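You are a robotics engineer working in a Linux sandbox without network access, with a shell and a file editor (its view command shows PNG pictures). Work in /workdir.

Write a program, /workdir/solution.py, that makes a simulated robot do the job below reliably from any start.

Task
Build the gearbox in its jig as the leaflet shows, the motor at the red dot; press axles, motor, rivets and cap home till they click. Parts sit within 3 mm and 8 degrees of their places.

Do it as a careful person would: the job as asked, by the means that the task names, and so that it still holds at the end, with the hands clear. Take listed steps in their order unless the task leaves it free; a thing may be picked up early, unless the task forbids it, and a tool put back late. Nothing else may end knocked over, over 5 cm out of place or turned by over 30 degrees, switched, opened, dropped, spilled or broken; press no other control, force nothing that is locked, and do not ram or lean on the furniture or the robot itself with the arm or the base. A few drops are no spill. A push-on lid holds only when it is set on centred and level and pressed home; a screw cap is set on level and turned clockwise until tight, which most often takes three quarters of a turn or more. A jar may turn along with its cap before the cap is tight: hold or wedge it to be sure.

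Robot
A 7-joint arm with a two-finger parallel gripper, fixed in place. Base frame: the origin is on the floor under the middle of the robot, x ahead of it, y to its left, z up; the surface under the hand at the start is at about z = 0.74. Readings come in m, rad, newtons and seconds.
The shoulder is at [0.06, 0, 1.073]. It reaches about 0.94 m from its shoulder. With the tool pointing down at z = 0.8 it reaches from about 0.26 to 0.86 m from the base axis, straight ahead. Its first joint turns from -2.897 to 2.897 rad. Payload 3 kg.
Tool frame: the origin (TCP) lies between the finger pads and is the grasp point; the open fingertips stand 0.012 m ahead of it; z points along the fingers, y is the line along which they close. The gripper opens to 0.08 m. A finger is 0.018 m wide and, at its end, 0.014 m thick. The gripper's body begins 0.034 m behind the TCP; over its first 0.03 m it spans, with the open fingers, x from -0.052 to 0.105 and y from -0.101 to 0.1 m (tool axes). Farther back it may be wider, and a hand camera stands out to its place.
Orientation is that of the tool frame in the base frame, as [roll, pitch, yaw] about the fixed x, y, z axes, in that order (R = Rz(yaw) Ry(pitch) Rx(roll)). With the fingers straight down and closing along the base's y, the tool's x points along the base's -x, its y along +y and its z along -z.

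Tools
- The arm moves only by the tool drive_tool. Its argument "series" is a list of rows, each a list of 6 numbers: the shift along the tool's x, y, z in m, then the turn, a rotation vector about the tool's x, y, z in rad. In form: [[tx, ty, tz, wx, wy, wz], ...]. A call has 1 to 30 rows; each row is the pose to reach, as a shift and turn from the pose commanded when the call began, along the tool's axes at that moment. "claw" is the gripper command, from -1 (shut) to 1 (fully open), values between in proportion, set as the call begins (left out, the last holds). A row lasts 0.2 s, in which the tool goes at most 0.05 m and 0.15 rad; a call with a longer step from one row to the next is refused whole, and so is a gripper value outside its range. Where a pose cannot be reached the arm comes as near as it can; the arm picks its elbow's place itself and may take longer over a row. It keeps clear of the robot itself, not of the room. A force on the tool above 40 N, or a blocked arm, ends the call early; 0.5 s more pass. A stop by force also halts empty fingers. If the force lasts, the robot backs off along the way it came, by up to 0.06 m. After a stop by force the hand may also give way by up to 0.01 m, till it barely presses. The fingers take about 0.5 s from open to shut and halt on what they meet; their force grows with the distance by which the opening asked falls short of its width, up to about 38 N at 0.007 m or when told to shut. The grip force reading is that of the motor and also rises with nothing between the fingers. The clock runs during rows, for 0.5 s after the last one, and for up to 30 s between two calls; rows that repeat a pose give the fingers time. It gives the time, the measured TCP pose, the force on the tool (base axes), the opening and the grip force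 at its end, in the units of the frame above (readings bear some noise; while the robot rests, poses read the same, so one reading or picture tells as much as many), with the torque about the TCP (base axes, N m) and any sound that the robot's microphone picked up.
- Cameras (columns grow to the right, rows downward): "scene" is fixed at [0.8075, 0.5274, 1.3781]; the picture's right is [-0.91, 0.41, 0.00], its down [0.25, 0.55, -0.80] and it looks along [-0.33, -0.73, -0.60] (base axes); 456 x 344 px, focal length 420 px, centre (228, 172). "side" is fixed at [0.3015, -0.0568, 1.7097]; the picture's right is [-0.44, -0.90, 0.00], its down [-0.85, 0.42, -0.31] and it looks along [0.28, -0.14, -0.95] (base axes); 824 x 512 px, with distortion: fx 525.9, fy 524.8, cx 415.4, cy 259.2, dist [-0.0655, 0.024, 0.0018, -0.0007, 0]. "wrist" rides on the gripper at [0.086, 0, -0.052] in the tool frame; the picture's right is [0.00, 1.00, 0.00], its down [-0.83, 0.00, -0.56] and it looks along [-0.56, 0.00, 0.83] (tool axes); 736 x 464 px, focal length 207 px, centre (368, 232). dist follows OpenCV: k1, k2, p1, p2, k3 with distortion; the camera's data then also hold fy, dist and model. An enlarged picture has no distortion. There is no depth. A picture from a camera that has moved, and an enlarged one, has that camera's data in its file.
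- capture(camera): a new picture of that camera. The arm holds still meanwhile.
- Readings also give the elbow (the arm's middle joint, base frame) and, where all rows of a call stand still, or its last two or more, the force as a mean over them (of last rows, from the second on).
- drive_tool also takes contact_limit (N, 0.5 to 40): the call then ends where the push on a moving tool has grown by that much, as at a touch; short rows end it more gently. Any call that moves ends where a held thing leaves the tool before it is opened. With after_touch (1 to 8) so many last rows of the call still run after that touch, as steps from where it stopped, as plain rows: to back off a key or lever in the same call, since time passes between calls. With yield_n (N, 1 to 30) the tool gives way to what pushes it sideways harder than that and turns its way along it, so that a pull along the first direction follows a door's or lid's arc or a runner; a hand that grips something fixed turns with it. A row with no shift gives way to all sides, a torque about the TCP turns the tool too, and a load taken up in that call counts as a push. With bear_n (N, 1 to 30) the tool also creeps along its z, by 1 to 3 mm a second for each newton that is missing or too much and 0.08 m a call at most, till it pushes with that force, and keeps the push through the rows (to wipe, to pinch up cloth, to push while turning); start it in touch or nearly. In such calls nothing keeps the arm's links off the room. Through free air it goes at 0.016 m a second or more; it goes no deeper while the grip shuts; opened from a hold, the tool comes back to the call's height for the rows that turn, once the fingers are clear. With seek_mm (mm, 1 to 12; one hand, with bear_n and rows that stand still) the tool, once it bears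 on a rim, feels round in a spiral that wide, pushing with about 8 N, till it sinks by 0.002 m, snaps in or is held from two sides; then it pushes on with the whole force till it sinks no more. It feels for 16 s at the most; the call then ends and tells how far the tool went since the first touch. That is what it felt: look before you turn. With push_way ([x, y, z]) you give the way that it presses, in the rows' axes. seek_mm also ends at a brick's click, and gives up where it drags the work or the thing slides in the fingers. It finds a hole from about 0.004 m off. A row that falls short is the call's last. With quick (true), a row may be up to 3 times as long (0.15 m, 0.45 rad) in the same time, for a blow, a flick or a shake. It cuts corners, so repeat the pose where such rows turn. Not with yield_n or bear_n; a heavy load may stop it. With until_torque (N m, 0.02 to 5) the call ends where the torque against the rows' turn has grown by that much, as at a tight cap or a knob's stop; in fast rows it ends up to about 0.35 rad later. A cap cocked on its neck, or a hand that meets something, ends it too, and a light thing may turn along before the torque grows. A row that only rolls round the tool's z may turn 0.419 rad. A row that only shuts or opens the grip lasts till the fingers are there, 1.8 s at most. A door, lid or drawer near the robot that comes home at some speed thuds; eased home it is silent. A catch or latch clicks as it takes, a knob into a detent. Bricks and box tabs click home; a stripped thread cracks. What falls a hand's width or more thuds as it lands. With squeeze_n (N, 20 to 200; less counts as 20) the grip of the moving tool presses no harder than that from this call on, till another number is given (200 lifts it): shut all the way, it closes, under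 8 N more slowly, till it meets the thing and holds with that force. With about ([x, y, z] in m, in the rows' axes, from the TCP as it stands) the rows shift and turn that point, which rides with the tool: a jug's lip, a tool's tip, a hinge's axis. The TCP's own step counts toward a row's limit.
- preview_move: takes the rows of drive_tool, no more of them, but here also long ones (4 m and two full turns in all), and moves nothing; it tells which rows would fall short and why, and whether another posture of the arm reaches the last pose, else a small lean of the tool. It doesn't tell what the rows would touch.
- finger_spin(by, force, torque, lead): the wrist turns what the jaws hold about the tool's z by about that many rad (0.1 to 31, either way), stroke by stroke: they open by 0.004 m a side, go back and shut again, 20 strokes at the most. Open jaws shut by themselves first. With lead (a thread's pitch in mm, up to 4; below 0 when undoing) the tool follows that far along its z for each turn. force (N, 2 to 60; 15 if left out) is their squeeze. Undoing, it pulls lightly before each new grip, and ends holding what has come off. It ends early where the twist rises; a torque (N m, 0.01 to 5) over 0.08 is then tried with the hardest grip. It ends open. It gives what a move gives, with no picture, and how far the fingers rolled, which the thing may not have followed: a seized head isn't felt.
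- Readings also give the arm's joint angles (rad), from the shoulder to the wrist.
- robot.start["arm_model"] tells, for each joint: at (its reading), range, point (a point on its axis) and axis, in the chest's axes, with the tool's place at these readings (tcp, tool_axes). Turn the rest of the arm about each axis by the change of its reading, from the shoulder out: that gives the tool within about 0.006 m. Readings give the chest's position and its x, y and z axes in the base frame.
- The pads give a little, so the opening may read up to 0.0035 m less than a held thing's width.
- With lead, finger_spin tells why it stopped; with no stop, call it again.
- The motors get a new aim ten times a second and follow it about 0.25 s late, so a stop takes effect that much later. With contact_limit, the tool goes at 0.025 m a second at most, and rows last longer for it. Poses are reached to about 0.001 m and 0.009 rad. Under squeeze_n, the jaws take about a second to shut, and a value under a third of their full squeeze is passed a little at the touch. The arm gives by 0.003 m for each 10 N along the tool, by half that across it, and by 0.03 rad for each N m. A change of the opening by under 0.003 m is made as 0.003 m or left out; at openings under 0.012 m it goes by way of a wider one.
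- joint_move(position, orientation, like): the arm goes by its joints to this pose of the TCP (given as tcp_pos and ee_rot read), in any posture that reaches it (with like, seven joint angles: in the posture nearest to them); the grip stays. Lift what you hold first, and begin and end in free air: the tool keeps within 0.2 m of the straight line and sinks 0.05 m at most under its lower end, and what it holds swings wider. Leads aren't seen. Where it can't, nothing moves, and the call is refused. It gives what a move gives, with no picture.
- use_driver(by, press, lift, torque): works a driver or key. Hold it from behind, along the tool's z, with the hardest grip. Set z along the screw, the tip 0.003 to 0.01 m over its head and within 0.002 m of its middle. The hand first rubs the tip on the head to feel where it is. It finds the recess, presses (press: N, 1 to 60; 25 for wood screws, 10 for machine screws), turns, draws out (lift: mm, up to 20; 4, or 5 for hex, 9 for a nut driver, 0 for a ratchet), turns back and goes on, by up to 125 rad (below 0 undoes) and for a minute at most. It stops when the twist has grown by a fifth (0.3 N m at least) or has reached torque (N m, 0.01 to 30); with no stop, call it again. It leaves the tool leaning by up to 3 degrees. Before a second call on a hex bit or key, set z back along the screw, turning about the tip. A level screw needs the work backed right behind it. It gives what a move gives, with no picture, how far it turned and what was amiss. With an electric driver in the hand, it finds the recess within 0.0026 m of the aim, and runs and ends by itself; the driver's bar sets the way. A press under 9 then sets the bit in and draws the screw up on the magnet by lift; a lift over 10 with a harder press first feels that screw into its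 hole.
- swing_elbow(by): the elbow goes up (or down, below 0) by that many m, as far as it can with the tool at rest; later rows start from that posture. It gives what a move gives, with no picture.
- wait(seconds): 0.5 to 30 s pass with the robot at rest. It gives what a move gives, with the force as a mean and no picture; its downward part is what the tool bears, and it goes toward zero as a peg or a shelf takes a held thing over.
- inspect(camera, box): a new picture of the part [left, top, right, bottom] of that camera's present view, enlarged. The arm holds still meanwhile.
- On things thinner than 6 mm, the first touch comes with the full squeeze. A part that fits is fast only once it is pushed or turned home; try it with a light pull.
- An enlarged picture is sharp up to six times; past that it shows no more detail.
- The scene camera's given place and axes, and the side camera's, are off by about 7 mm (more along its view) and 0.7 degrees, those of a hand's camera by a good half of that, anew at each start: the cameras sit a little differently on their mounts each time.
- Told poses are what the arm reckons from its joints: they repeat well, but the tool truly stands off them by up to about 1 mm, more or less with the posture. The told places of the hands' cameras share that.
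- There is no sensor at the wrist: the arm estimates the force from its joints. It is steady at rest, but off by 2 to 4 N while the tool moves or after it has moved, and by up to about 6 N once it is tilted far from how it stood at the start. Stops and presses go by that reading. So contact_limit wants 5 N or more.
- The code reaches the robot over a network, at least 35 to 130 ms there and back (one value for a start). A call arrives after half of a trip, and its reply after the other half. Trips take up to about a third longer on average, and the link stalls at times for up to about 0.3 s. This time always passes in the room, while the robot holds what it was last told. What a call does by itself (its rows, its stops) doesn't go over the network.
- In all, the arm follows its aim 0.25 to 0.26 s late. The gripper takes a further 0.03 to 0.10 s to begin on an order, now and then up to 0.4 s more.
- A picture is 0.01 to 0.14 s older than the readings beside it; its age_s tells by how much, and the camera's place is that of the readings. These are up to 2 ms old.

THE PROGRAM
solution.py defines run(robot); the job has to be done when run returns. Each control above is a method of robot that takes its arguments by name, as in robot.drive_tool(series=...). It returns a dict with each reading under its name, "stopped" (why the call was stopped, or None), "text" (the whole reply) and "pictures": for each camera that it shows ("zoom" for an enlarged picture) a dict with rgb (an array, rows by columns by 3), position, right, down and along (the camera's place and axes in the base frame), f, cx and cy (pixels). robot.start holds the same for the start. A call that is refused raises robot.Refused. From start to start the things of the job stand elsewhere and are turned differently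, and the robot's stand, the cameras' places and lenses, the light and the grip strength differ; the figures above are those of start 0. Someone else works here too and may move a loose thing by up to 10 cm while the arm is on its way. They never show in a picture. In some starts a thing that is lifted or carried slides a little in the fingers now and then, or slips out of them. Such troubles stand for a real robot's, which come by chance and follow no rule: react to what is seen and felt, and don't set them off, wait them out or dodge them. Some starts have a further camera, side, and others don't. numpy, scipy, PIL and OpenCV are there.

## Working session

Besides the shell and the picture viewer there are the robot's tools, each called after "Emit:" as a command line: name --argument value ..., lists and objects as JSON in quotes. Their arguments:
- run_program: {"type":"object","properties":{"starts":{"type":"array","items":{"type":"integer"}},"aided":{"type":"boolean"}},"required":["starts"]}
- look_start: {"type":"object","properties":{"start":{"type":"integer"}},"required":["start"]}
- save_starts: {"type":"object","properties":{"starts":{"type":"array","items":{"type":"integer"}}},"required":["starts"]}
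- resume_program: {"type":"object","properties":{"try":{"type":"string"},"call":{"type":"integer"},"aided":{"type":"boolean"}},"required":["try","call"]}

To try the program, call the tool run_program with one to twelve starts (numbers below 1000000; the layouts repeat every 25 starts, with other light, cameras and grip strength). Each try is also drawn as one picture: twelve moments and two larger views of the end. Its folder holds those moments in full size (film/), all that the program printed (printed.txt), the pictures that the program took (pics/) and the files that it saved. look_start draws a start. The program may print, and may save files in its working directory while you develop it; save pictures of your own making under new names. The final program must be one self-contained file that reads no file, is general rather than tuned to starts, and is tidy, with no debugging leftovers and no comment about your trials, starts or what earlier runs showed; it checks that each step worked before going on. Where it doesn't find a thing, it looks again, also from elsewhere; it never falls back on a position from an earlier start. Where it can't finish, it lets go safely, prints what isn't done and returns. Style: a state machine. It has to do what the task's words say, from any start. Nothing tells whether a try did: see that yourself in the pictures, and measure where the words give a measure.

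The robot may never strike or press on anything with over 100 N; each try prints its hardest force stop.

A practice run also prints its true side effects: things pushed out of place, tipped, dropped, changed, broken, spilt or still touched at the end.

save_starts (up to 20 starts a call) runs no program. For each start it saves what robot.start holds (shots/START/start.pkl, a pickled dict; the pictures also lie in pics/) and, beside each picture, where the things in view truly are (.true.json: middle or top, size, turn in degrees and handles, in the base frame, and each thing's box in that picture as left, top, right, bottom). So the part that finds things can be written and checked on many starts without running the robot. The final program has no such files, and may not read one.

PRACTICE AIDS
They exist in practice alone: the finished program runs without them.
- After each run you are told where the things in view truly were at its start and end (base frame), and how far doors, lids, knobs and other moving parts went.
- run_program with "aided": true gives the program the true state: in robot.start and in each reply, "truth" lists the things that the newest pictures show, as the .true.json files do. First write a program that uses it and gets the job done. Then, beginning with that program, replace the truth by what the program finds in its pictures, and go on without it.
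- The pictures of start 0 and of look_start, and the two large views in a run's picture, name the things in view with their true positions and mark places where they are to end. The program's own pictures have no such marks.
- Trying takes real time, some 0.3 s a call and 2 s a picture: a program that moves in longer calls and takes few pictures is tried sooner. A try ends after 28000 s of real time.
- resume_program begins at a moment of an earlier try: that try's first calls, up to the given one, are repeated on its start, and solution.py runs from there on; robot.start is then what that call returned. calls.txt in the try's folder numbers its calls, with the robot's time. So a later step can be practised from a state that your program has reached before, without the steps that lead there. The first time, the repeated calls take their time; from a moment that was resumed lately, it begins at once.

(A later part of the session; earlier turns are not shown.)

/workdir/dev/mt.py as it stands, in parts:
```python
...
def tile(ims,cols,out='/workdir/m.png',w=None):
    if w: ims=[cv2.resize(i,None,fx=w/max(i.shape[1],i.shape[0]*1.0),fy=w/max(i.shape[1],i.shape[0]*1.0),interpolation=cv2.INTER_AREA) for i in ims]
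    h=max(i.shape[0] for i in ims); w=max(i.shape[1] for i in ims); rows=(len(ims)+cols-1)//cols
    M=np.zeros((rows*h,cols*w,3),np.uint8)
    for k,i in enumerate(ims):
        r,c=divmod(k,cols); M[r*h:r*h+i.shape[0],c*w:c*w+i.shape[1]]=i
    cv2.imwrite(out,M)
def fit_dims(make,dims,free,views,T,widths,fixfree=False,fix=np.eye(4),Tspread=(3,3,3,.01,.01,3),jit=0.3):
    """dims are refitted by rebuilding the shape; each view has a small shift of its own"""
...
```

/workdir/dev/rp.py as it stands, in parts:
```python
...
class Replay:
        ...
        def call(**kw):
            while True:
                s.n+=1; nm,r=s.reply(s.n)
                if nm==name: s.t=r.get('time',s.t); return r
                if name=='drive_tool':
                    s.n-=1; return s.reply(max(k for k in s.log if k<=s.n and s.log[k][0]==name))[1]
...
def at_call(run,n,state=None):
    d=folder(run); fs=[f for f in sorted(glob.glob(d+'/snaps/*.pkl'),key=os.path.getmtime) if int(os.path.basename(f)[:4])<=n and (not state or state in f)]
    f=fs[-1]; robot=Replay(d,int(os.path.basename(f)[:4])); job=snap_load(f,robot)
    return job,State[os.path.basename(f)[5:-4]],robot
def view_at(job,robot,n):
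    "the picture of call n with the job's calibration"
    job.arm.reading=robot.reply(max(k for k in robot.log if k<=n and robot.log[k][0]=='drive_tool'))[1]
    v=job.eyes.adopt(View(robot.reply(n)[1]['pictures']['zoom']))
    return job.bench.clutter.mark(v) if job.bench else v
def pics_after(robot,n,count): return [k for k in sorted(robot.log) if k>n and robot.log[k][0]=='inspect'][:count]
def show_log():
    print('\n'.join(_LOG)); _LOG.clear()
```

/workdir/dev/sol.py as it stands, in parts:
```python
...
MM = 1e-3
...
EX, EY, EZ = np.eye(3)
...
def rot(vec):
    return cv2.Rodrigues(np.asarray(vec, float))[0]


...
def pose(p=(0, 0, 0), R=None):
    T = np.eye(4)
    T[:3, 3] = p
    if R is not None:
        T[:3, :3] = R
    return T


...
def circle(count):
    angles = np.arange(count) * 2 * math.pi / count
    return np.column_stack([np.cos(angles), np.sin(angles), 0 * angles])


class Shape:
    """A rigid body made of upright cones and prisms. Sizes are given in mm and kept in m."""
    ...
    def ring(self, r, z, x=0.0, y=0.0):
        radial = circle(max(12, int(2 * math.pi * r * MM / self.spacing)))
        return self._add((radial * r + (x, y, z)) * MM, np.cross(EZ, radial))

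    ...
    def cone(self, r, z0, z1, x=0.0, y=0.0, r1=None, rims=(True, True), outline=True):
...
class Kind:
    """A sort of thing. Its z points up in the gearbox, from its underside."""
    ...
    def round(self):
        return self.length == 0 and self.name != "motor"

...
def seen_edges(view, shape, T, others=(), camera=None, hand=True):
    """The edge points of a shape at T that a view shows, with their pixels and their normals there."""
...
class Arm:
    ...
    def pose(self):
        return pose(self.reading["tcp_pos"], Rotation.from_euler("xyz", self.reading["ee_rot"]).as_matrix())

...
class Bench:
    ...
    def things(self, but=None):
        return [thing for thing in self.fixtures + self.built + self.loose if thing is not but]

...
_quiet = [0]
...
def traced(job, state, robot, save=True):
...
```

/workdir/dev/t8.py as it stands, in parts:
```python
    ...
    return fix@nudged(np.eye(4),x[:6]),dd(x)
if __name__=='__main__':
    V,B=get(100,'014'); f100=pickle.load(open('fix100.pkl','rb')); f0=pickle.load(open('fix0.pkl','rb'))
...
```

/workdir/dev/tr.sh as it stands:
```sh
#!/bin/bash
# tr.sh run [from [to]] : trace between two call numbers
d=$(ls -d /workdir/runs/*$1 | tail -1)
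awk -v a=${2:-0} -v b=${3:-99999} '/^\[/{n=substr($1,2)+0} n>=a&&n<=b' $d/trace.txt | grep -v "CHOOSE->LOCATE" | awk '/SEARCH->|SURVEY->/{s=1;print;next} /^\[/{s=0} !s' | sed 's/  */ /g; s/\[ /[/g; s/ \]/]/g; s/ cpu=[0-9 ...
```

```bash
cd /workdir && W=170 dev/tr.sh 017_start0 56 290 | grep -v "^\[.*\(LOCATE->PLAN\|INSERT->\|PRESS->\)"
```

```text
[59] PLAN->PICK axle b=[-126.14 -58.21 22.74] t0 goal=seat cost=0.0 w=3.0 rough=False tilt 0->0 lift=0.0 mid=[0. -0. 17.5] t=110
[59] PICK->CARRY axle b=[-126.14 -58.21 22.74] t0 gap=2.0 t=122
 fit axle met=0.93 d=[0.12 0. -0.] r=[-0.05 0.01 0.]
[65] CARRY->INSERT axle b=[-310.13 -83.44 44.44] t0 seat[1.32 15.96 0.32] t=127
 fit case met=0.74 d=[1.32 0.13 0.33] r=[-0.1 0.22 0.]
 fit axle met=0.85 d=[-0.16 -0.02 0.03] r=[-0.08 0.04 -0.]
 fit axle met=0.86 d=[-0.61 -0.15 0.37] r=[-0.01 -0.31 -0.]
 #70 ['contact_limit=7'] row 5: the force on the tool p=[621.7 78.1 791.6] F=[-0. 0. 1.] 
 #73 ['contact_limit=7'] row 2: the force on the tool p=[621.9 78.4 788.1] F=[-1. -0. 2.] 
 #74 [] p=[621.9 78.3 787.9] F=[-1. -1. 9.] 
 #75 [] snap p=[621.5 78.2 786.6] F=[-1. -1. 15.] 
[76] RELEASE->CHECK axle b=[-309.48 -82.01 28.97] t0 seat[0.28 0.48 0.26] t=139
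[78] CHECK->PLAN axle b=[-309.47 -82.28 29.59] t0 seat[0.01 1.1 0.07] t=139
 fit axle met=0.87 d=[0.01 -0.01 1.08] r=[0.08 -0. -0.]
 fit axle met=0.88 d=[0.01 -0.01 0.62] r=[0.06 -0.04 -0.]
[79] PLAN->PICK axle b=[-309.47 -82.28 29.59] t0 seat[0.01 1.1 0.07] goal=home cost=0.0 w=3.0 rough=False tilt 0->0 lift=0.0 mid=[-0. 0. 17.5] t=139
[79] PICK->INSERT axle b=[-309.47 -82.28 29.59] t0 seat[0.01 1.1 0.07] gap=2.0 t=149
 fit axle met=0.85 d=[-0.24 0.02 -0.02] r=[0.06 -0.01 -0.]
 #86 [] p=[620.6 78.2 786.7] F=[-2. -0. 12.] 
 #87 [] p=[620.6 78.2 786.6] F=[-3. -1. 21.] 
 #88 [] p=[621.2 78.3 786.1] F=[-1. -0. 26.] 
 #89 [] p=[621.6 78.4 785.] F=[-1. -0. 32.] 
 #90 [] p=[621.7 78.5 784.8] F=[-1. -1. 36.] 
[91] RELEASE->CHECK axle b=[-309.93 -81.94 27.87] t0 seat[0.57 -0.62 0.28] t=160
[93] CHECK->CHOOSE axle b=[-309.48 -82.29 28.49] t0 t=160
 fit axle met=0.81 d=[-0.04 0.17 0.28] r=[0.08 0. -0.]
 identify axle score=0.63 d=[-0.03 -0.01 0.02] tilt=0
[98] PLAN->PICK axle b=[-89.99 -58.03 22.52] t0 goal=seat cost=0.0 w=3.0 rough=False tilt 0->0 lift=0.0 mid=[-0. -0. 15.5] t=165
[98] PICK->CARRY axle b=[-89.99 -58.03 22.52] t0 gap=2.0 t=178
 fit axle met=0.86 d=[-0.01 0.18 -0.01] r=[-0.04 0. -0.]
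[104] CARRY->INSERT axle b=[-285.94 -82.86 48.52] t0 seat[0.34 20.13 0.08] t=184
 fit case met=0.71 d=[0.03 0.71 -0.1] r=[-0.09 0.06 -0.02]
 fit axle met=0.92 d=[0.09 0.11 0.21] r=[-0.2 0.16 -0.]
 fit axle met=0.93 d=[-0.37 -0.36 0.69] r=[0.13 -0.17 0.]
 #110 [] p=[621. 54.5 785.] F=[-1. -0. 11.] 
 #111 [] snap p=[621. 54.5 784.1] F=[-1. 0. 17.] 
[112] RELEASE->CHECK axle b=[-286.27 -82.26 28.53] t0 seat[0.37 0.14 0.28] t=194
[114] CHECK->CHOOSE axle b=[-286.2 -82.63 28.39] t0 t=194
 fit axle met=0.94 d=[0.24 -0.22 0.59] r=[0.12 0.14 -0.]
 fit axle met=0.94 d=[0.24 -0.22 0.46] r=[0.13 0.14 -0.]
 identify axle score=0.61 d=[-0.1 0.28 0.23] tilt=0
[119] PLAN->PICK axle b=[-54.28 -58.1 22.73] t0 goal=seat cost=0.0 w=3.0 rough=False tilt 0->0 lift=0.0 mid=[0. -0. 15.5] t=199
[119] PICK->CARRY axle b=[-54.28 -58.1 22.73] t0 gap=2.0 t=212
 fit axle met=0.91 d=[-0.11 0.22 -0.01] r=[0.03 -0.02 -0.]
[125] CARRY->INSERT axle b=[-262.07 -83.01 52.32] t0 seat[0.49 23.94 0.08] t=217
 fit case met=0.67 d=[0.5 -0.08 -0.03] r=[0.07 -0.06 0.04]
 fit axle met=0.94 d=[0.04 0.07 0.13] r=[-0.14 0.06 -0.]
 fit axle met=0.95 d=[-0.33 -0.31 0.51] r=[0.15 -0.25 0.]
 #131 [] p=[621.4 30.9 784.6] F=[-3. -1. 11.] 
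 #132 [] snap p=[621.2 30.4 783.5] F=[-3. -2. 17.] 
[133] RELEASE->CHECK axle b=[-261.8 -82.5 28.75] t0 seat[0.31 0.37 0.3] t=228
[135] CHECK->CHOOSE axle b=[-262.11 -82.52 28.38] t0 t=228
 fit axle met=0.95 d=[0.04 -0.04 0.36] r=[0.01 -0.06 -0.]
 fit axle met=0.95 d=[0.04 -0.04 0.] r=[0.03 -0.09 -0.]
 identify axle score=0.63 d=[0.17 0.08 -0.53] tilt=0
[140] PLAN->PICK axle b=[-18.08 -57.83 21.97] t0 goal=seat cost=0.0 w=3.0 rough=False tilt 0->0 lift=0.0 mid=[0. -0. 17.5] t=234
[140] PICK->CARRY axle b=[-18.08 -57.83 21.97] t0 gap=2.0 t=246
 fit axle met=0.87 d=[0.26 -0.1 0.02] r=[0.05 0. 0.]
[146] CARRY->INSERT axle b=[-238.39 -83.07 57.2] t0 seat[0.92 28.87 0.03] t=251
 fit case met=0.70 d=[0.64 0.57 0.] r=[0.1 -0.09 0.08]
 fit axle met=0.86 d=[-0.12 -0.09 0.29] r=[-0.39 0.33 -0.]
 fit axle met=0.90 d=[-0.62 -0.6 0.8] r=[-0.18 0.06 0.]
 #152 [] p=[622.1 7.2 786.2] F=[-2. -0. 12.] 
 #153 [] snap p=[622.1 7.1 785.] F=[-3. -1. 18.] 
 #154 [] p=[622.3 7.1 785.1] F=[-2. 0. 7.] 
[154] RELEASE->CHECK axle b=[-238.32 -82.26 28.28] t0 seat[0.35 -0.04 0.19] t=263
[156] CHECK->CHOOSE axle b=[-238.67 -82.19 28.33] t0 t=263
 fit axle met=0.92 d=[-0.02 0.02 -0.15] r=[-0.12 -0.21 -0.]
 identify white gear score=0.59 d=[-0.84 0.61 -1.26] tilt=0
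[161] PLAN->PICK white gear b=[-125.66 54.58 17.86] t0 goal=seat cost=1.0 w=10.5 rough=False tilt 0->0 lift=0.0 mid=[0. -0. 12.05] t=268
[161] PICK->CARRY white gear b=[-125.66 54.58 17.86] t0 gap=9.9 t=277
 fit white gear met=0.53 d=[-0.36 -0.09 0.09] r=[-0.16 -0.28 -0.]
[167] CARRY->INSERT white gear b=[-310.92 -81.3 58.56] t0 seat[0.55 36.94 0.11] t=284
 fit case met=0.82 d=[-0.64 -0.11 0.04] r=[-0.16 -0.07 -0.13]
 fit white gear met=0.36 d=[-0.02 -0.05 0.41] r=[0.59 0.03 0.01]
 fit white gear met=0.39 d=[-0.34 -2.62 2.21] r=[4.22 4.36 0.01]
 #172 ['contact_limit=7'] pop p=[621.2 79.1 774.1] F=[-3. -1. 2.] 
[172] RELEASE->CHECK white gear b=[-310.24 -81.91 21.87] t0 seat[0.38 0.26 0.15] t=292
[174] CHECK->CHOOSE white gear b=[-310.56 -81.72 21.61] t0 t=292
 fit white gear met=0.49 d=[0.14 0.27 0.55] r=[1.54 -0.38 0.]
 fit white gear met=0.48 d=[0.14 0.27 0.28] r=[1.66 -0.37 0.]
 identify white gear score=0.60 d=[-0.96 0.24 0.36] tilt=0
[179] PLAN->PICK white gear b=[-75.47 54.46 18.28] t0 goal=seat cost=0.6 w=10.5 rough=False tilt 0->0 lift=0.0 mid=[0. 0. 12.05] t=299
[179] PICK->CARRY white gear b=[-75.47 54.46 18.28] t0 gap=9.9 t=309
 fit white gear met=0.54 d=[-0.16 0.07 -0.06] r=[-0.03 -0.35 0.]
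[185] CARRY->INSERT white gear b=[-286.99 -82.42 59.02] t0 seat[1.12 33.42 0.25] t=314
 fit case met=0.70 d=[0.5 -0.38 -0.06] r=[0.08 0.1 0.07]
 fit white gear met=0.42 d=[0.15 0.3 0.06] r=[-0. -0.12 0.]
 fit white gear met=0.31 d=[1.11 1.37 -2.52] r=[-0.25 -3.98 -0.]
[190] RELEASE->CHECK white gear b=[-286.09 -81.97 25.98] t0 seat[0.35 0.38 0.13] t=321
[192] CHECK->CHOOSE white gear b=[-286.19 -81.64 25.6] t0 t=321
 fit white gear met=0.44 d=[-0.1 -0.11 -0.04] r=[1.94 -1.95 0.01]
 fit white gear met=0.43 d=[-0.06 -0.05 -0.33] r=[1.6 -1.84 0.]
 identify white gear score=0.60 d=[-0.74 0.37 -1.2] tilt=0
[197] PLAN->PICK white gear b=[-25.8 54.71 17.92] t0 goal=seat cost=0.6 w=10.5 rough=False tilt 0->0 lift=0.0 mid=[-0. 0. 12.05] t=327
[197] PICK->CARRY white gear b=[-25.8 54.71 17.92] t0 gap=9.9 t=337
 fit white gear met=0.53 d=[-0.17 -0.16 0.13] r=[-0.12 -0.36 -0.]
[203] CARRY->INSERT white gear b=[-262. -81.78 58.66] t0 seat[0.36 29.12 0.23] t=342
 fit case met=0.67 d=[-0.08 -0.01 -0.08] r=[-0.04 -0. 0.01]
 fit white gear met=0.40 d=[0.27 0.32 -0.06] r=[-0.41 0.21 -0.]
 fit white gear met=0.33 d=[1.08 1.29 -2.39] r=[-1.34 -5.49 -0.]
[208] RELEASE->CHECK white gear b=[-262.24 -81.97 29.7] t0 seat[0.14 0.16 0.2] t=349
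[210] CHECK->CHOOSE white gear b=[-262.18 -82.09 29.54] t0 t=349
 fit white gear met=0.43 d=[-0.01 -0.18 0.15] r=[1.63 -2.34 0.01]
 fit white gear met=0.43 d=[0.02 -0.17 -0.04] r=[1.67 -2.29 0.01]
 identify output gear score=0.65 d=[-1.17 0.58 2.15] tilt=0
[215] PLAN->PICK output gear b=[26.68 -19.38 22.31] t0 goal=seat cost=0.0 w=7.8 rough=False tilt 0->0 lift=0.0 mid=[0. -0. 12.5] t=354
[215] PICK->CARRY output gear b=[26.68 -19.38 22.31] t0 gap=7.1 t=366
 fit output gear met=0.63 d=[-0.08 0.22 -0.04] r=[-0.15 -0.62 0.]
[221] CARRY->INSERT output gear b=[-237.8 -82.31 71.78] t0 seat[0.56 25.43 0.03] t=371
 fit case met=0.73 d=[-0.09 -0.87 0.12] r=[0.11 0.04 0.04]
 fit output gear met=0.43 d=[0.13 0.13 0.46] r=[0.97 -0.1 0.01]
 fit output gear met=0.44 d=[-0.38 0.13 0.72] r=[1.07 -1.76 -0.]
[226] RELEASE->CHECK output gear b=[-237.61 -82.68 47.04] t0 seat[0.35 0.69 0.18] t=377
[228] CHECK->CHOOSE output gear b=[-237.29 -82.53 46.35] t0 t=377
 fit output gear met=0.64 d=[-0.15 0.16 0.11] r=[-0.07 -0.98 -0.]
 fit output gear met=0.64 d=[-0.14 0.16 -0.59] r=[-0.07 -0.98 -0.]
 identify motor score=0.45 d=[7.73 -3.76 -3.55] tilt=32
[233] PLAN->PICK motor b=[-159.1 -60.5 9.59] t32 goal=seat cost=1.3 w=20.0 rough=False tilt 16->16 lift=4.0 mid=[-3.87 -0. 17.77] t=382
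[233] PICK->LOCATE motor b=[-159.1 -60.5 9.59] t32 gap=25.8 t=395
 fit motor met=0.34 d=[-1.77 0.33 -0.04] r=[-0.08 -0.06 1.83]
 #238 ['claw=-1.0'] p=[635.7 -69.6 772.9] F=[-5. -2. 16.] 
 identify motor score=0.64 d=[4.87 8.88 0.85] tilt=71
[244] PLAN->PICK motor b=[-167.91 -55.49 10.44] t71 goal=seat cost=3.2 w=20.0 rough=False tilt 34->37 lift=2.0 mid=[-5.83 -0. 18.58] t=400
[244] PICK->CARRY motor b=[-167.91 -55.49 10.44] t71 gap=18.4 t=415
 fit motor met=0.83 d=[0.29 1.34 0.24] r=[-0.27 0.19 -0.26]
[250] CARRY->INSERT motor b=[-331.46 -81.54 51.58] t0 seat[1.18 20.11 0.05] t=424
 fit case met=0.76 d=[-1.49 0.7 -0.4] r=[-0.09 -0.06 -0.09]
 fit motor met=0.63 d=[-0.09 -0.35 0.01] r=[-0.77 0.41 0.57]
 fit motor met=0.51 d=[1.26 2.85 4.22] r=[5.68 -4.13 4.1]
[255] RELEASE->CHECK motor b=[-331.38 -82.65 33.48] t0 seat[0.66 2.01 0.16] t=429
[257] CHECK->PLAN motor b=[-331.78 -82.79 34.55] t2 seat[0.34 3.08 2.25] t=429
 fit motor met=0.68 d=[-0.22 -0.25 3.08] r=[-2.16 -0.63 0.11]
 fit motor met=0.68 d=[-0.23 -0.22 1.23] r=[-2.25 -0.63 0.22]
[258] PLAN->PICK motor b=[-331.78 -82.79 34.55] t2 seat[0.34 3.08 2.25] goal=home cost=1.1 w=20.0 rough=False tilt 4->4 lift=0.0 mid=[1.85 -0. 22.52] t=429
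[258] PICK->INSERT motor b=[-331.78 -82.79 34.55] t2 seat[0.34 3.08 2.25] gap=18.0 t=444
 fit motor met=0.76 d=[0.53 1.06 -0.26] r=[0.11 -0.18 0.91]
 #265 ['contact_limit=7'] row 3: the force on the tool p=[621.1 102.2 797.3] F=[-1. 0. 0.] 
 #266 [] p=[620.9 102. 797.1] F=[-1. 0. 7.] 
 #267 [] snap p=[621.1 102.3 795.9] F=[-2. -0. 14.] 
[268] RELEASE->CHECK motor b=[-332.78 -81.61 32.99] t0 seat[1.21 1.53 0.87] t=452
[270] CHECK->PLAN motor b=[-332.46 -82.04 33.37] t0 seat[0.67 1.9 1.54] t=452
 fit motor met=0.70 d=[0.5 0.44 1.89] r=[0.28 0.06 1.54]
 fit motor met=0.70 d=[0.51 0.44 0.37] r=[0.3 0.03 1.51]
[271] PLAN->PICK motor b=[-332.46 -82.04 33.37] t0 seat[0.67 1.9 1.54] goal=home cost=1.1 w=20.0 rough=False tilt 4->4 lift=0.0 mid=[1.85 0. 22.52] t=452
[271] PICK->INSERT motor b=[-332.46 -82.04 33.37] t0 seat[0.67 1.9 1.54] gap=18.0 t=461
 fit motor met=0.77 d=[0.34 0.45 -0.3] r=[0.3 -0.15 -0.31]
 #278 [] p=[620.8 101.3 795.3] F=[-2. -0. 12.] 
 #279 [] p=[620.8 101.4 795.2] F=[-2. 0. 20.] 
 #280 [] p=[620.8 101.4 795.1] F=[-4. 2. 28.] 
 #281 [] p=[620.8 101.4 795.] F=[-3. 1. 32.] 
 #282 [] p=[620.7 101.4 795.] F=[-5. 1. 37.] 
 #283 [] p=[620.7 101.3 795.3] F=[-2. 0. 6.] 
[283] RELEASE->CHECK motor b=[-332.95 -82.03 32.97] t0 seat[1.07 1.5 1.24] t=473
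[285] CHECK->PLAN motor b=[-332.34 -81.9 33.2] t0 seat[0.73 1.73 2.2] t=473
 fit motor met=0.69 d=[0.65 0.32 1.73] r=[-0.31 0.42 2.14]
 fit motor met=0.69 d=[0.65 0.32 0.23] r=[-0.31 0.43 2.16]
[286] PLAN->PICK motor b=[-332.34 -81.9 33.2] t0 seat[0.73 1.73 2.2] goal=home cost=1.1 w=20.0 rough=False tilt 4->4 lift=0.0 mid=[1.85 -0. 22.52] t=473
[286] PICK->INSERT motor b=[-332.34 -81.9 33.2] t0 seat[0.73 1.73 2.2] gap=18.0 t=481
 fit motor met=0.76 d=[0.31 0.52 -0.23] r=[0.26 -0.12 -0.9]
```

```bash
cd /workdir && W=170 dev/tr.sh 017_start0 291 | grep -v "^\[.*\(LOCATE->PLAN\|INSERT->\|PRESS->\)" | grep -v "#.*\[\] p" | awk 'NR>22' | head -90; sed -n '/^\[0\]/p' runs/017_start0/trace.txt | grep -o 'motor[^;]*;'
```

```text
 fit red sleeve met=0.73 d=[-0.82 -2.41 3.16] r=[-5.89 1.32 -0.07]
 #329 ['contact_limit=7'] row 6: the force on the tool p=[621.5 76.3 804.9] F=[1. 1. 2.] 
 #335 ['contact_limit=7'] row 4: the force on the tool p=[620.7 75.4 798.7] F=[0. 1. 1.] 
 #341 ['contact_limit=7'] row 6: the force on the tool p=[621.2 75. 796.7] F=[0. 1. 1.] 
[345] CARRY->INSERT red sleeve b=[-304.9 -83.65 64.79] t3 seat[0.95 29.24 0.54] t=562
 fit case met=0.63 d=[0.97 0.53 0.14] r=[-0.33 0.3 0.39]
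 fit red sleeve met=0.74 d=[-0.02 -0.07 0.05] r=[-0.07 -0.09 0.01]
 fit red sleeve met=0.70 d=[-0.37 -1.72 0.87] r=[8.96 -1.65 0.03]
[350] RELEASE->CHECK red sleeve b=[-304.85 -82.5 37.17] t3 seat[0.43 1.62 0.08] t=570
[352] CHECK->PLAN red sleeve b=[-305.01 -82.78 38.6] t1 seat[0.2 3.06 2.33] t=570
 fit red sleeve met=0.73 d=[-0.03 -0.2 3.06] r=[2.2 -0.77 0.03]
 fit red sleeve met=0.73 d=[-0.04 -0.21 1.44] r=[2.18 -0.81 0.03]
[353] PLAN->PICK red sleeve b=[-305.01 -82.78 38.6] t1 seat[0.2 3.06 2.33] goal=home cost=0.4 w=9.0 rough=False tilt 0->0 lift=0.0 mid=[-1.5 0. 9.5] t=570
[353] PICK->INSERT red sleeve b=[-305.01 -82.78 38.6] t1 seat[0.2 3.06 2.33] gap=8.5 t=578
 fit red sleeve met=0.74 d=[-0.81 0.11 0.26] r=[-0.26 -0.52 -0.]
 #359 ['contact_limit=7'] row 3: the force on the tool p=[619.4 72.4 788.4] F=[-1. -1. 1.] 
 #363 ['bear_n=8', 'seek_mm=2'] p=[616.8 73.8 786.5] F=[1. -1. 8.] [-0.0023, 0.0011, -0.0019]
 #364 ['contact_limit=7'] p=[616.8 73.8 786.4] F=[-1. 0. 11.] 
[364] RELEASE->CHECK red sleeve b=[-306.55 -85.49 36.77] t1 seat[3.05 1.23 3.39] t=605
[366] CHECK->PLAN red sleeve b=[-305.38 -83.01 36.63] t4 seat[0.31 1.09 1.11] t=605
 fit red sleeve met=0.49 d=[-0.27 0.17 1.09] r=[-1.11 0.01 0.01]
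 fit red sleeve met=0.49 d=[-0.23 0.15 -0.08] r=[-0.92 0.15 -0.]
[367] PLAN->PICK red sleeve b=[-305.38 -83.01 36.63] t4 seat[0.31 1.09 1.11] goal=home cost=0.4 w=9.0 rough=False tilt 0->0 lift=0.0 mid=[-0. 0. 9.5] t=605
[367] PICK->INSERT red sleeve b=[-305.38 -83.01 36.63] t4 seat[0.31 1.09 1.11] gap=8.8 t=614
 fit red sleeve met=0.66 d=[-1.24 0.73 0.26] r=[0.37 -0.17 0.]
[373] RELEASE->CHECK red sleeve b=[-306.26 -84.38 36.79] t1 seat[1.95 1.25 3.67] t=618
[375] CHECK->PLAN red sleeve b=[-305.36 -83.29 36.92] t6 seat[0.57 1.37 4.85] t=618
 fit red sleeve met=0.41 d=[-0.85 0.26 0.56] r=[0.22 1.37 -0.08]
 fit red sleeve met=0.46 d=[-0.55 0.15 0.12] r=[0.28 4.84 -0.25]
[376] PLAN->PICK red sleeve b=[-305.36 -83.29 36.92] t6 seat[0.57 1.37 4.85] goal=aside cost=9.6 w=10.1 rough=True tilt 0->0 lift=2.0 mid=[0. 0. 6.18] t=618
[376] PICK->CARRY red sleeve b=[-305.36 -83.29 36.92] t6 seat[0.57 1.37 4.85] gap=8.8 t=631
 fit red sleeve met=0.58 d=[-0.81 0.55 0.02] r=[-0.25 -0.53 0.54]
[382] CARRY->INSERT red sleeve b=[-120.84 -197.89 19.83] t6 t=635
 #384 ['contact_limit=7'] row 9: the force on the tool p=[507.9 -112.2 757.5] F=[-0. -0. 1.] 
[384] RELEASE->LOCATE red sleeve b=[-120.94 -198.08 11.33] t6 t=640
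 identify red sleeve score=0.69 d=[2.41 -0.86 -3.29] tilt=0
[390] PLAN->PICK red sleeve b=[-120.05 -195.69 8.05] t0 goal=seat cost=0.4 w=9.0 rough=False tilt 0->3 lift=0.0 mid=[-0. -0. 9.5] t=644
[390] PICK->CARRY red sleeve b=[-120.05 -195.69 8.05] t0 gap=8.8 t=656
 fit red sleeve met=0.55 d=[-0.11 0.29 0.] r=[0.16 -0.1 -0.]
[396] CARRY->INSERT red sleeve b=[-305.57 -82.37 65.39] t3 seat[0.28 32.19 0.77] t=664
 fit case met=0.48 d=[0.67 0.17 -2.7] r=[0.68 -0.32 0.52]
 fit red sleeve met=0.52 d=[0.37 1.62 0.09] r=[-0.19 0.14 -0.02]
 fit red sleeve met=0.71 d=[-0.79 -2.48 3.95] r=[1.36 -0.34 0.02]
 #401 ['contact_limit=7'] row 6: the force on the tool p=[622.9 77.8 803.1] F=[1. -0. 2.] 
 #406 ['bear_n=8', 'seek_mm=2'] p=[620.6 76.5 802.7] F=[-1. 0. 10.] [-0.0024, -0.0008, -0.0001]
[407] CARRY->INSERT red sleeve b=[-305.63 -82.59 62.57] t2 seat[0.67 29.93 1.17] t=693
 fit case met=0.54 d=[0.58 -0.05 -1.23] r=[1.26 -0. 0.76]
 fit red sleeve met=0.75 d=[0. -0.05 -0.04] r=[0.13 0.06 -0.]
 fit red sleeve met=0.75 d=[0.01 -0.06 -0.03] r=[0.33 0.15 -0.]
 #412 ['contact_limit=7'] row 5: the force on the tool p=[622.9 77.5 802.9] F=[-1. -0. 4.] 
 #417 ['bear_n=8', 'seek_mm=2'] p=[622.6 79.7 802.3] F=[-0. 0. 10.] [-0.0003, 0.0023, -0.0002]
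[418] CARRY->INSERT red sleeve b=[-304.63 -82.47 62.49] t1 seat[0.88 29.44 0.89] t=722
 fit case met=0.57 d=[-0.26 0.52 0.09] r=[0.62 0.26 0.13]
 fit red sleeve met=0.75 d=[-0.05 -0.07 0.02] r=[0.03 -0.04 0.]
 fit red sleeve met=0.61 d=[-0.74 -2.65 2.32] r=[2.64 -0.46 0.02]
 #423 ['contact_limit=7'] row 5: the force on the tool p=[622.2 78. 803.1] F=[-0. 1. 3.] 
 #427 ['bear_n=8', 'seek_mm=2'] p=[622.8 78.9 802.8] F=[-0. 1. 9.] [-0.0001, 0.0014, -0.0001]
[427] RELEASE->CHECK red sleeve b=[-306.87 -81.31 56.95] t0 seat[1.8 23.9 0.39] t=748
[429] CHECK->CHOOSE red sleeve b=[-305.51 -82.5 33.05] t1 t=748
 fit red sleeve met=0.57 d=[-0.43 0.05 -1.36] r=[0.23 -0.4 0.]
 fit red sleeve met=0.35 d=[0.07 -0.02 1.06] r=[1.39 2.09 -0.02]
 identify yellow sleeve score=0.61 d=[-0.98 0.42 -0.11] tilt=0
[434] PLAN->PICK yellow sleeve b=[122.85 18.81 12.03] t0 goal=seat cost=0.3 w=9.0 rough=False tilt 0->1 lift=0.0 mid=[-0. -0. 6.8] t=755
[434] PICK->CARRY yellow sleeve b=[122.85 18.81 12.03] t0 gap=9.2 t=766
 fit yellow sleeve met=0.41 d=[0.13 0.21 0.12] r=[0.12 0.03 0.]
[440] CARRY->INSERT yellow sleeve b=[-281.74 -82.74 61.05] t1 seat[1.87 25.58 0.36] t=772
 fit case met=0.48 d=[0.25 2.14 0.15] r=[0.37 0.03 -0.05]
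 fit yellow sleeve met=0.52 d=[0.14 0.24 0.1] r=[-0.18 0.19 -0.]
 fit yellow sleeve met=0.71 d=[-2.42 -2.41 2.98] r=[1.84 -1.71 -0.]
 #445 ['contact_limit=7'] row 5: the force on the tool p=[624.6 55.4 798.] F=[-0. -0. 2.] 
 #450 ['bear_n=8', 'seek_mm=2'] p=[624.1 56.5 797.7] F=[1. -1. 9.] [-0.0001, 0.0016, -0.0001]
[451] CARRY->INSERT yellow sleeve b=[-283.52 -83.26 61.28] t1 seat[2.5 25.92 0.49] t=801
 fit case met=0.65 d=[-0.17 2.37 -0.12] r=[0.09 -0.16 0.]
 fit yellow sleeve met=0.70 d=[0.03 -0.03 0.02] r=[-0.03 0.03 -0.]
 fit yellow sleeve met=0.70 d=[0.01 -0.06 0.03] r=[-0.15 0.13 0.]
 #456 ['contact_limit=7'] row 5: the force on the tool p=[624.2 57.2 798.] F=[-1. 1. 2.] 
 #461 ['bear_n=8', 'seek_mm=2'] p=[623.4 56.4 797.9] F=[0. 1. 8.] [-0.0012, -0.0011, 0.0]
[462] CARRY->INSERT yellow sleeve b=[-285.99 -82.17 60.97] t0 seat[0.42 25.65 0.26] t=831
 fit case met=0.66 d=[0.17 -0.08 -0.05] r=[0.06 -0.03 -0.]
 fit yellow sleeve met=0.70 d=[0.05 -0.01 -0.01] r=[-0.04 0.01 -0.]
 fit yellow sleeve met=0.70 d=[0.03 -0. -0.01] r=[-0.15 0.06 0.]
 #467 ['contact_limit=7'] row 4: the force on the tool p=[623.6 57. 798.] F=[0. 0. 2.] 
 #471 ['bear_n=8', 'seek_mm=2'] p=[623. 57.2 797.9] F=[1. -0. 8.] [-0.0017, 0.0, 0.0]
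[471] RELEASE->CHECK yellow sleeve b=[-286.15 -82.94 53.84] t0 seat[0.46 18.52 0.32] t=857
[473] CHECK->LOCATE yellow sleeve b=[-286.15 -82.94 53.84] t0 seat[0.46 18.52 0.32] t=857
 fit yellow sleeve met=0.31 d=[0.04 -0.05 -0.52] r=[-0.25 -0.17 0.]
 fit yellow sleeve met=0.35 d=[-0.08 0.08 1.68] r=[0.42 -0.23 0.]
[474] LOCATE->SEARCH yellow sleeve b=[-286.15 -82.94 53.84] t0 seat[0.46 18.52 0.32] t=862
 identify yellow sleeve score=0.18 d=[1.41 15.24 1.9] tilt=30
[478] SEARCH->CHOOSE yellow sleeve b=[-286.15 -82.94 53.84] t0 seat[0.46 18.52 0.32] plate[113 -140 11]; roller[-144 -12 11]; cap[152 -66 11]; yellow sleeve[-320 -63 24];
motor[-163  -68   13];
```

View /workdir/runs/017_start0/film.png

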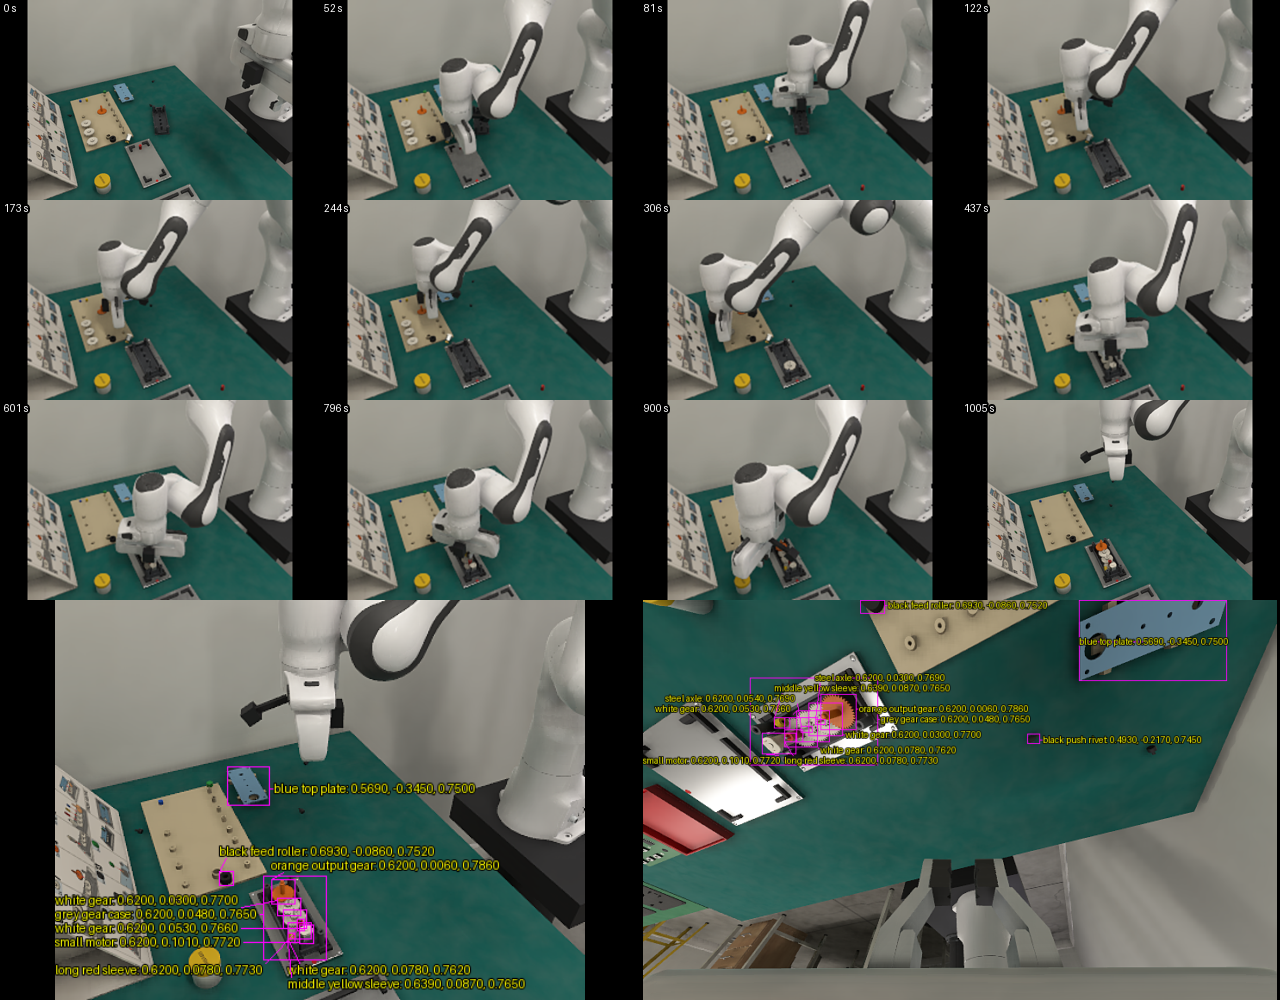

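```bash
cd /workdir/dev && cat > fv.py <<'E'
"fv.py run call[:STATE]...: replays that state offline and draws every fit"
from rp import *
ims=[]; base=sol.fit_pose
def hook(views,kind,T,spread,widths,others=()):
    R,met=base(views,kind,T,spread,widths,others)
    if not sol._quiet[0]: rec.append((views,kind,R,met,others))
    return R,met
sol.fit_pose=hook; ib=sol.identify
def hook2(kind,centre,views,others,*a,**k):
    s,T=ib(kind,centre,views,others,*a,**k); rec.append((views,kind,T,s,[o.solid for o in others])); return s,T
sol.identify=hook2
def draw(v,kind,T,met,others,label):
    g=min(3.5,200/np.percentile(v.rgb,96)); im=np.uint8(np.clip(v.rgb[:,:,::-1]*g,0,255)).copy()
    p,px,n=seen_edges(v,kind.shape,T,others)
    for u in px: cv2.circle(im,(int(round(u[0]*16)),int(round(u[1]*16))),12,(255,0,255),-1,cv2.LINE_AA,4)
    cv2.putText(im,f'{label} {kind.name} {met:.2f}',(5,25),0,0.8,(0,255,255),2); return im
if __name__=='__main__':
    for a in sys.argv[2:]:
        n,_,s=a.partition(':'); rec=[]; job,st,robot=at_call(sys.argv[1],int(n),s or None)
        try: traced(job,st,robot,False)
        except Exception as e: print('stopped',repr(e))
        show_log()
        for views,kind,T,met,others in rec:
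            for v in views: ims.append(draw(v,kind,T,met,others,a))
    tile(ims,3 if len(ims)>4 or len(ims)==3 else 2,w=int(os.environ.get('PW',620)))
E
python fv.py 017_start0 396:CARRY 440:CARRY 283:CHECK 285:CHECK | cut -c1-150
```

```text
[396] CARRY->INSERT red sleeve b=[-305.568  -82.37    65.394] t3 seat[ 0.279 32.188  0.772] q3=0.15 cpu=0.8 t=664
    fit case met=0.48 d=[ 0.674  0.17  -2.7  ] r=[ 0.681 -0.32   0.52 ]
    fit red sleeve met=0.52 d=[0.373 1.623 0.09 ] r=[-0.186  0.138 -0.022]
    fit red sleeve met=0.71 d=[-0.787 -2.481  3.954] r=[ 1.364 -0.34   0.023]
[440] CARRY->INSERT yellow sleeve b=[-281.744  -82.744   61.054] t1 seat[ 1.871 25.575  0.357] q3=0.12 cpu=0.2 t=772
    fit case met=0.48 d=[0.252 2.141 0.153] r=[ 0.366  0.028 -0.055]
    fit yellow sleeve met=0.52 d=[0.144 0.241 0.1  ] r=[-0.179  0.191 -0.002]
    fit yellow sleeve met=0.71 d=[-2.418 -2.414  2.98 ] r=[ 1.842 -1.706 -0.001]
[270] CHECK->PLAN motor b=[-332.456  -82.045   33.367] t0 seat[0.672 1.901 1.539] q3=0.34 cpu=0.1 t=0
    fit motor met=0.70 d=[0.504 0.435 1.893] r=[0.277 0.06  1.542]
    fit motor met=0.70 d=[0.512 0.435 0.373] r=[0.3   0.031 1.509]
[285] CHECK->PLAN motor b=[-332.342  -81.904   33.196] t0 seat[0.73  1.729 2.204] q3=0.34 cpu=0.1 t=0
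    fit motor met=0.69 d=[0.655 0.324 1.729] r=[-0.314  0.418  2.142]
    fit motor met=0.69 d=[0.652 0.318 0.231] r=[-0.312  0.433  2.163]
```

View /workdir/m.png

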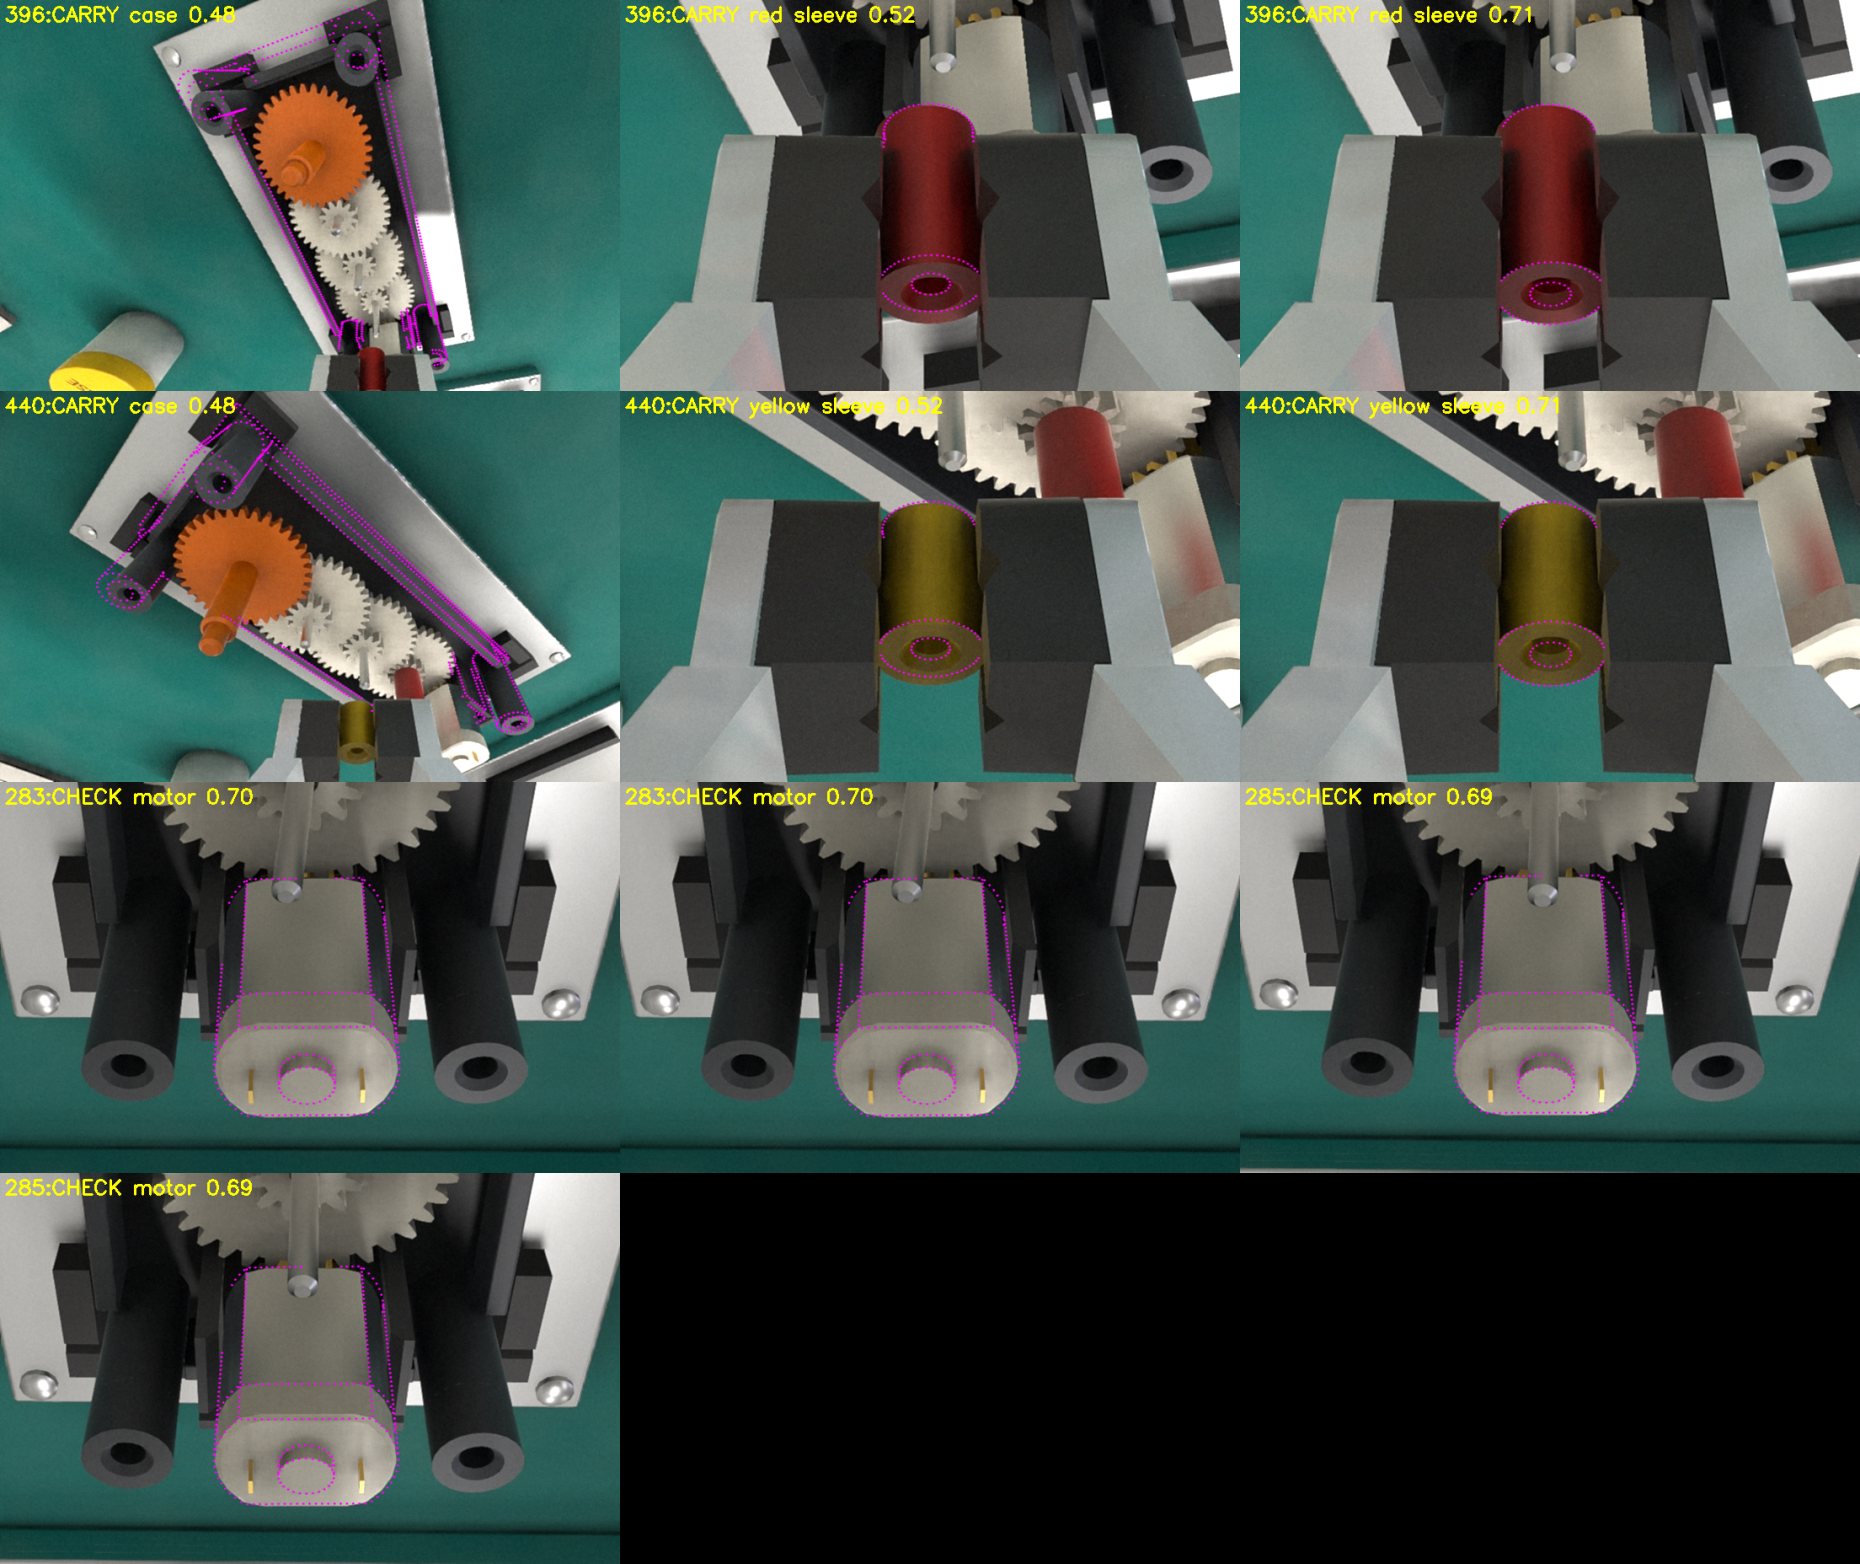

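```bash
cd /workdir/dev && grep -n "LOCATE->PLAN" ../runs/017_start0/trace.txt | cut -d: -f2 | cut -c1-60 | tr '\n' ';'; cat > t20.py <<'E'
from fv import *
def loc(run,n):
    job,st,robot=at_call(run,n,'LOCATE'); p=job.part; vs=[view_at(job,robot,k) for k in pics_after(robot,robot.n,2)]
    sol._quiet[0]+=1; sc,T=ib(p.kind,p.middle,vs,job.bench.things(p),job.bench.floor,p.pose); sol._quiet[0]-=1
    return job,vs,T
if __name__=='__main__':
  ims=[]
  for n,h in ((22,16),(385,16),(430,12)):
    job,vs,T=loc('017_start0',n)
    if T[2,2]<0: T=T@pose(EZ*h*MM,rot(EX*math.pi))
    mk=lambda d: Shape(0.4).cone(d['r'],d['z0'],d['h']).ring(d['c'],d['h'])
    D,To,_=fit_dims(mk,dict(r=4.6,h=h,c=2.7,z0=0),['r','c','z0'],vs,T,(0.6,0.4,0.3,0.2,0.15,0.1),jit=0.1)
    print(n,'top above floor',(To[2,3]-job.bench.floor)*1000+h)
    K=Kind('s',mk(D)); ims+=[draw(v,K,To,0,(),'')[100:380,230:510] for v in vs]
  tile(ims,6)
E
python t20.py
```

```text
[22] LOCATE->PLAN red sleeve b=[-223.02  -84.86   16.58] t0 ;[36] LOCATE->PLAN case b=[-126.16 -207.24   16.77] t0 q3=-0.;[55] LOCATE->PLAN axle b=[-126.14  -58.21   22.74] t0 q3=-0.;[94] LOCATE->PLAN axle b=[-89.99 -58.03  22.52] t0 q3=-0.29 ;[115] LOCATE->PLAN axle b=[-54.28 -58.1   22.73] t0 q3=-0.31;[136] LOCATE->PLAN axle b=[-18.08 -57.83  21.97] t0 q3=-0.31;[157] LOCATE->PLAN white gear b=[-125.66   54.58   17.86] t0;[175] LOCATE->PLAN white gear b=[-75.47  54.46  18.28] t0 q3;[193] LOCATE->PLAN white gear b=[-25.8   54.71  17.92] t0 q3;[211] LOCATE->PLAN output gear b=[ 26.68 -19.38  22.31] t0 q;[229] LOCATE->PLAN motor b=[-159.1   -60.5     9.59] t32 q3=;[240] LOCATE->PLAN motor b=[-167.91  -55.49   10.44] t71 q3=;[314] LOCATE->PLAN red sleeve b=[-466.67 -243.58    7.64] t0;[386] LOCATE->PLAN red sleeve b=[-120.05 -195.69    8.05]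 t0;[430] LOCATE->PLAN yellow sleeve b=[122.85  18.81  12.03] t0;[496] LOCATE->PLAN yellow sleeve b=[-317.58  -63.49   25.18];[500] LOCATE->PLAN yellow sleeve b=[-317.77  -63.57   25.42];[504] LOCATE->PLAN yellow sleeve b=[-317.77  -63.52   25.45];[508] LOCATE->PLAN yellow sleeve b=[-317.82  -63.52   25.41];[534] LOCATE->PLAN yellow sleeve b=[-319.5   -64.66   25.31];[538] LOCATE->PLAN yellow sleeve b=[-320.06  -63.99   25.35];[542] LOCATE->PLAN yellow sleeve b=[-319.92  -63.98   25.92];[546] LOCATE->PLAN yellow sleeve b=[-319.44  -64.55   25.21];met 0.31 r=3.72(0.01) c=2.69(0.02) z0=0.00(2.00)
pose [620.065  -7.986 749.048] [ 0.001  0.    -0.008] jitter max 0.06
22 top above floor 24.99038809933117
met 0.31 r=4.30(0.01) c=2.96(0.02) z0=0.00(2.00)
pose [456.37  232.757 741.066] [-0.001  0.001 -0.007] jitter max 0.07
385 top above floor 17.007846563096827
met 0.32 r=3.75(0.01) c=2.94(0.02) z0=0.00(2.00)
pose [ 729.642 -352.752  745.973] [ 0.    -0.001 -0.018] jitter max 0.1
430 top above floor 17.9154242331928
```

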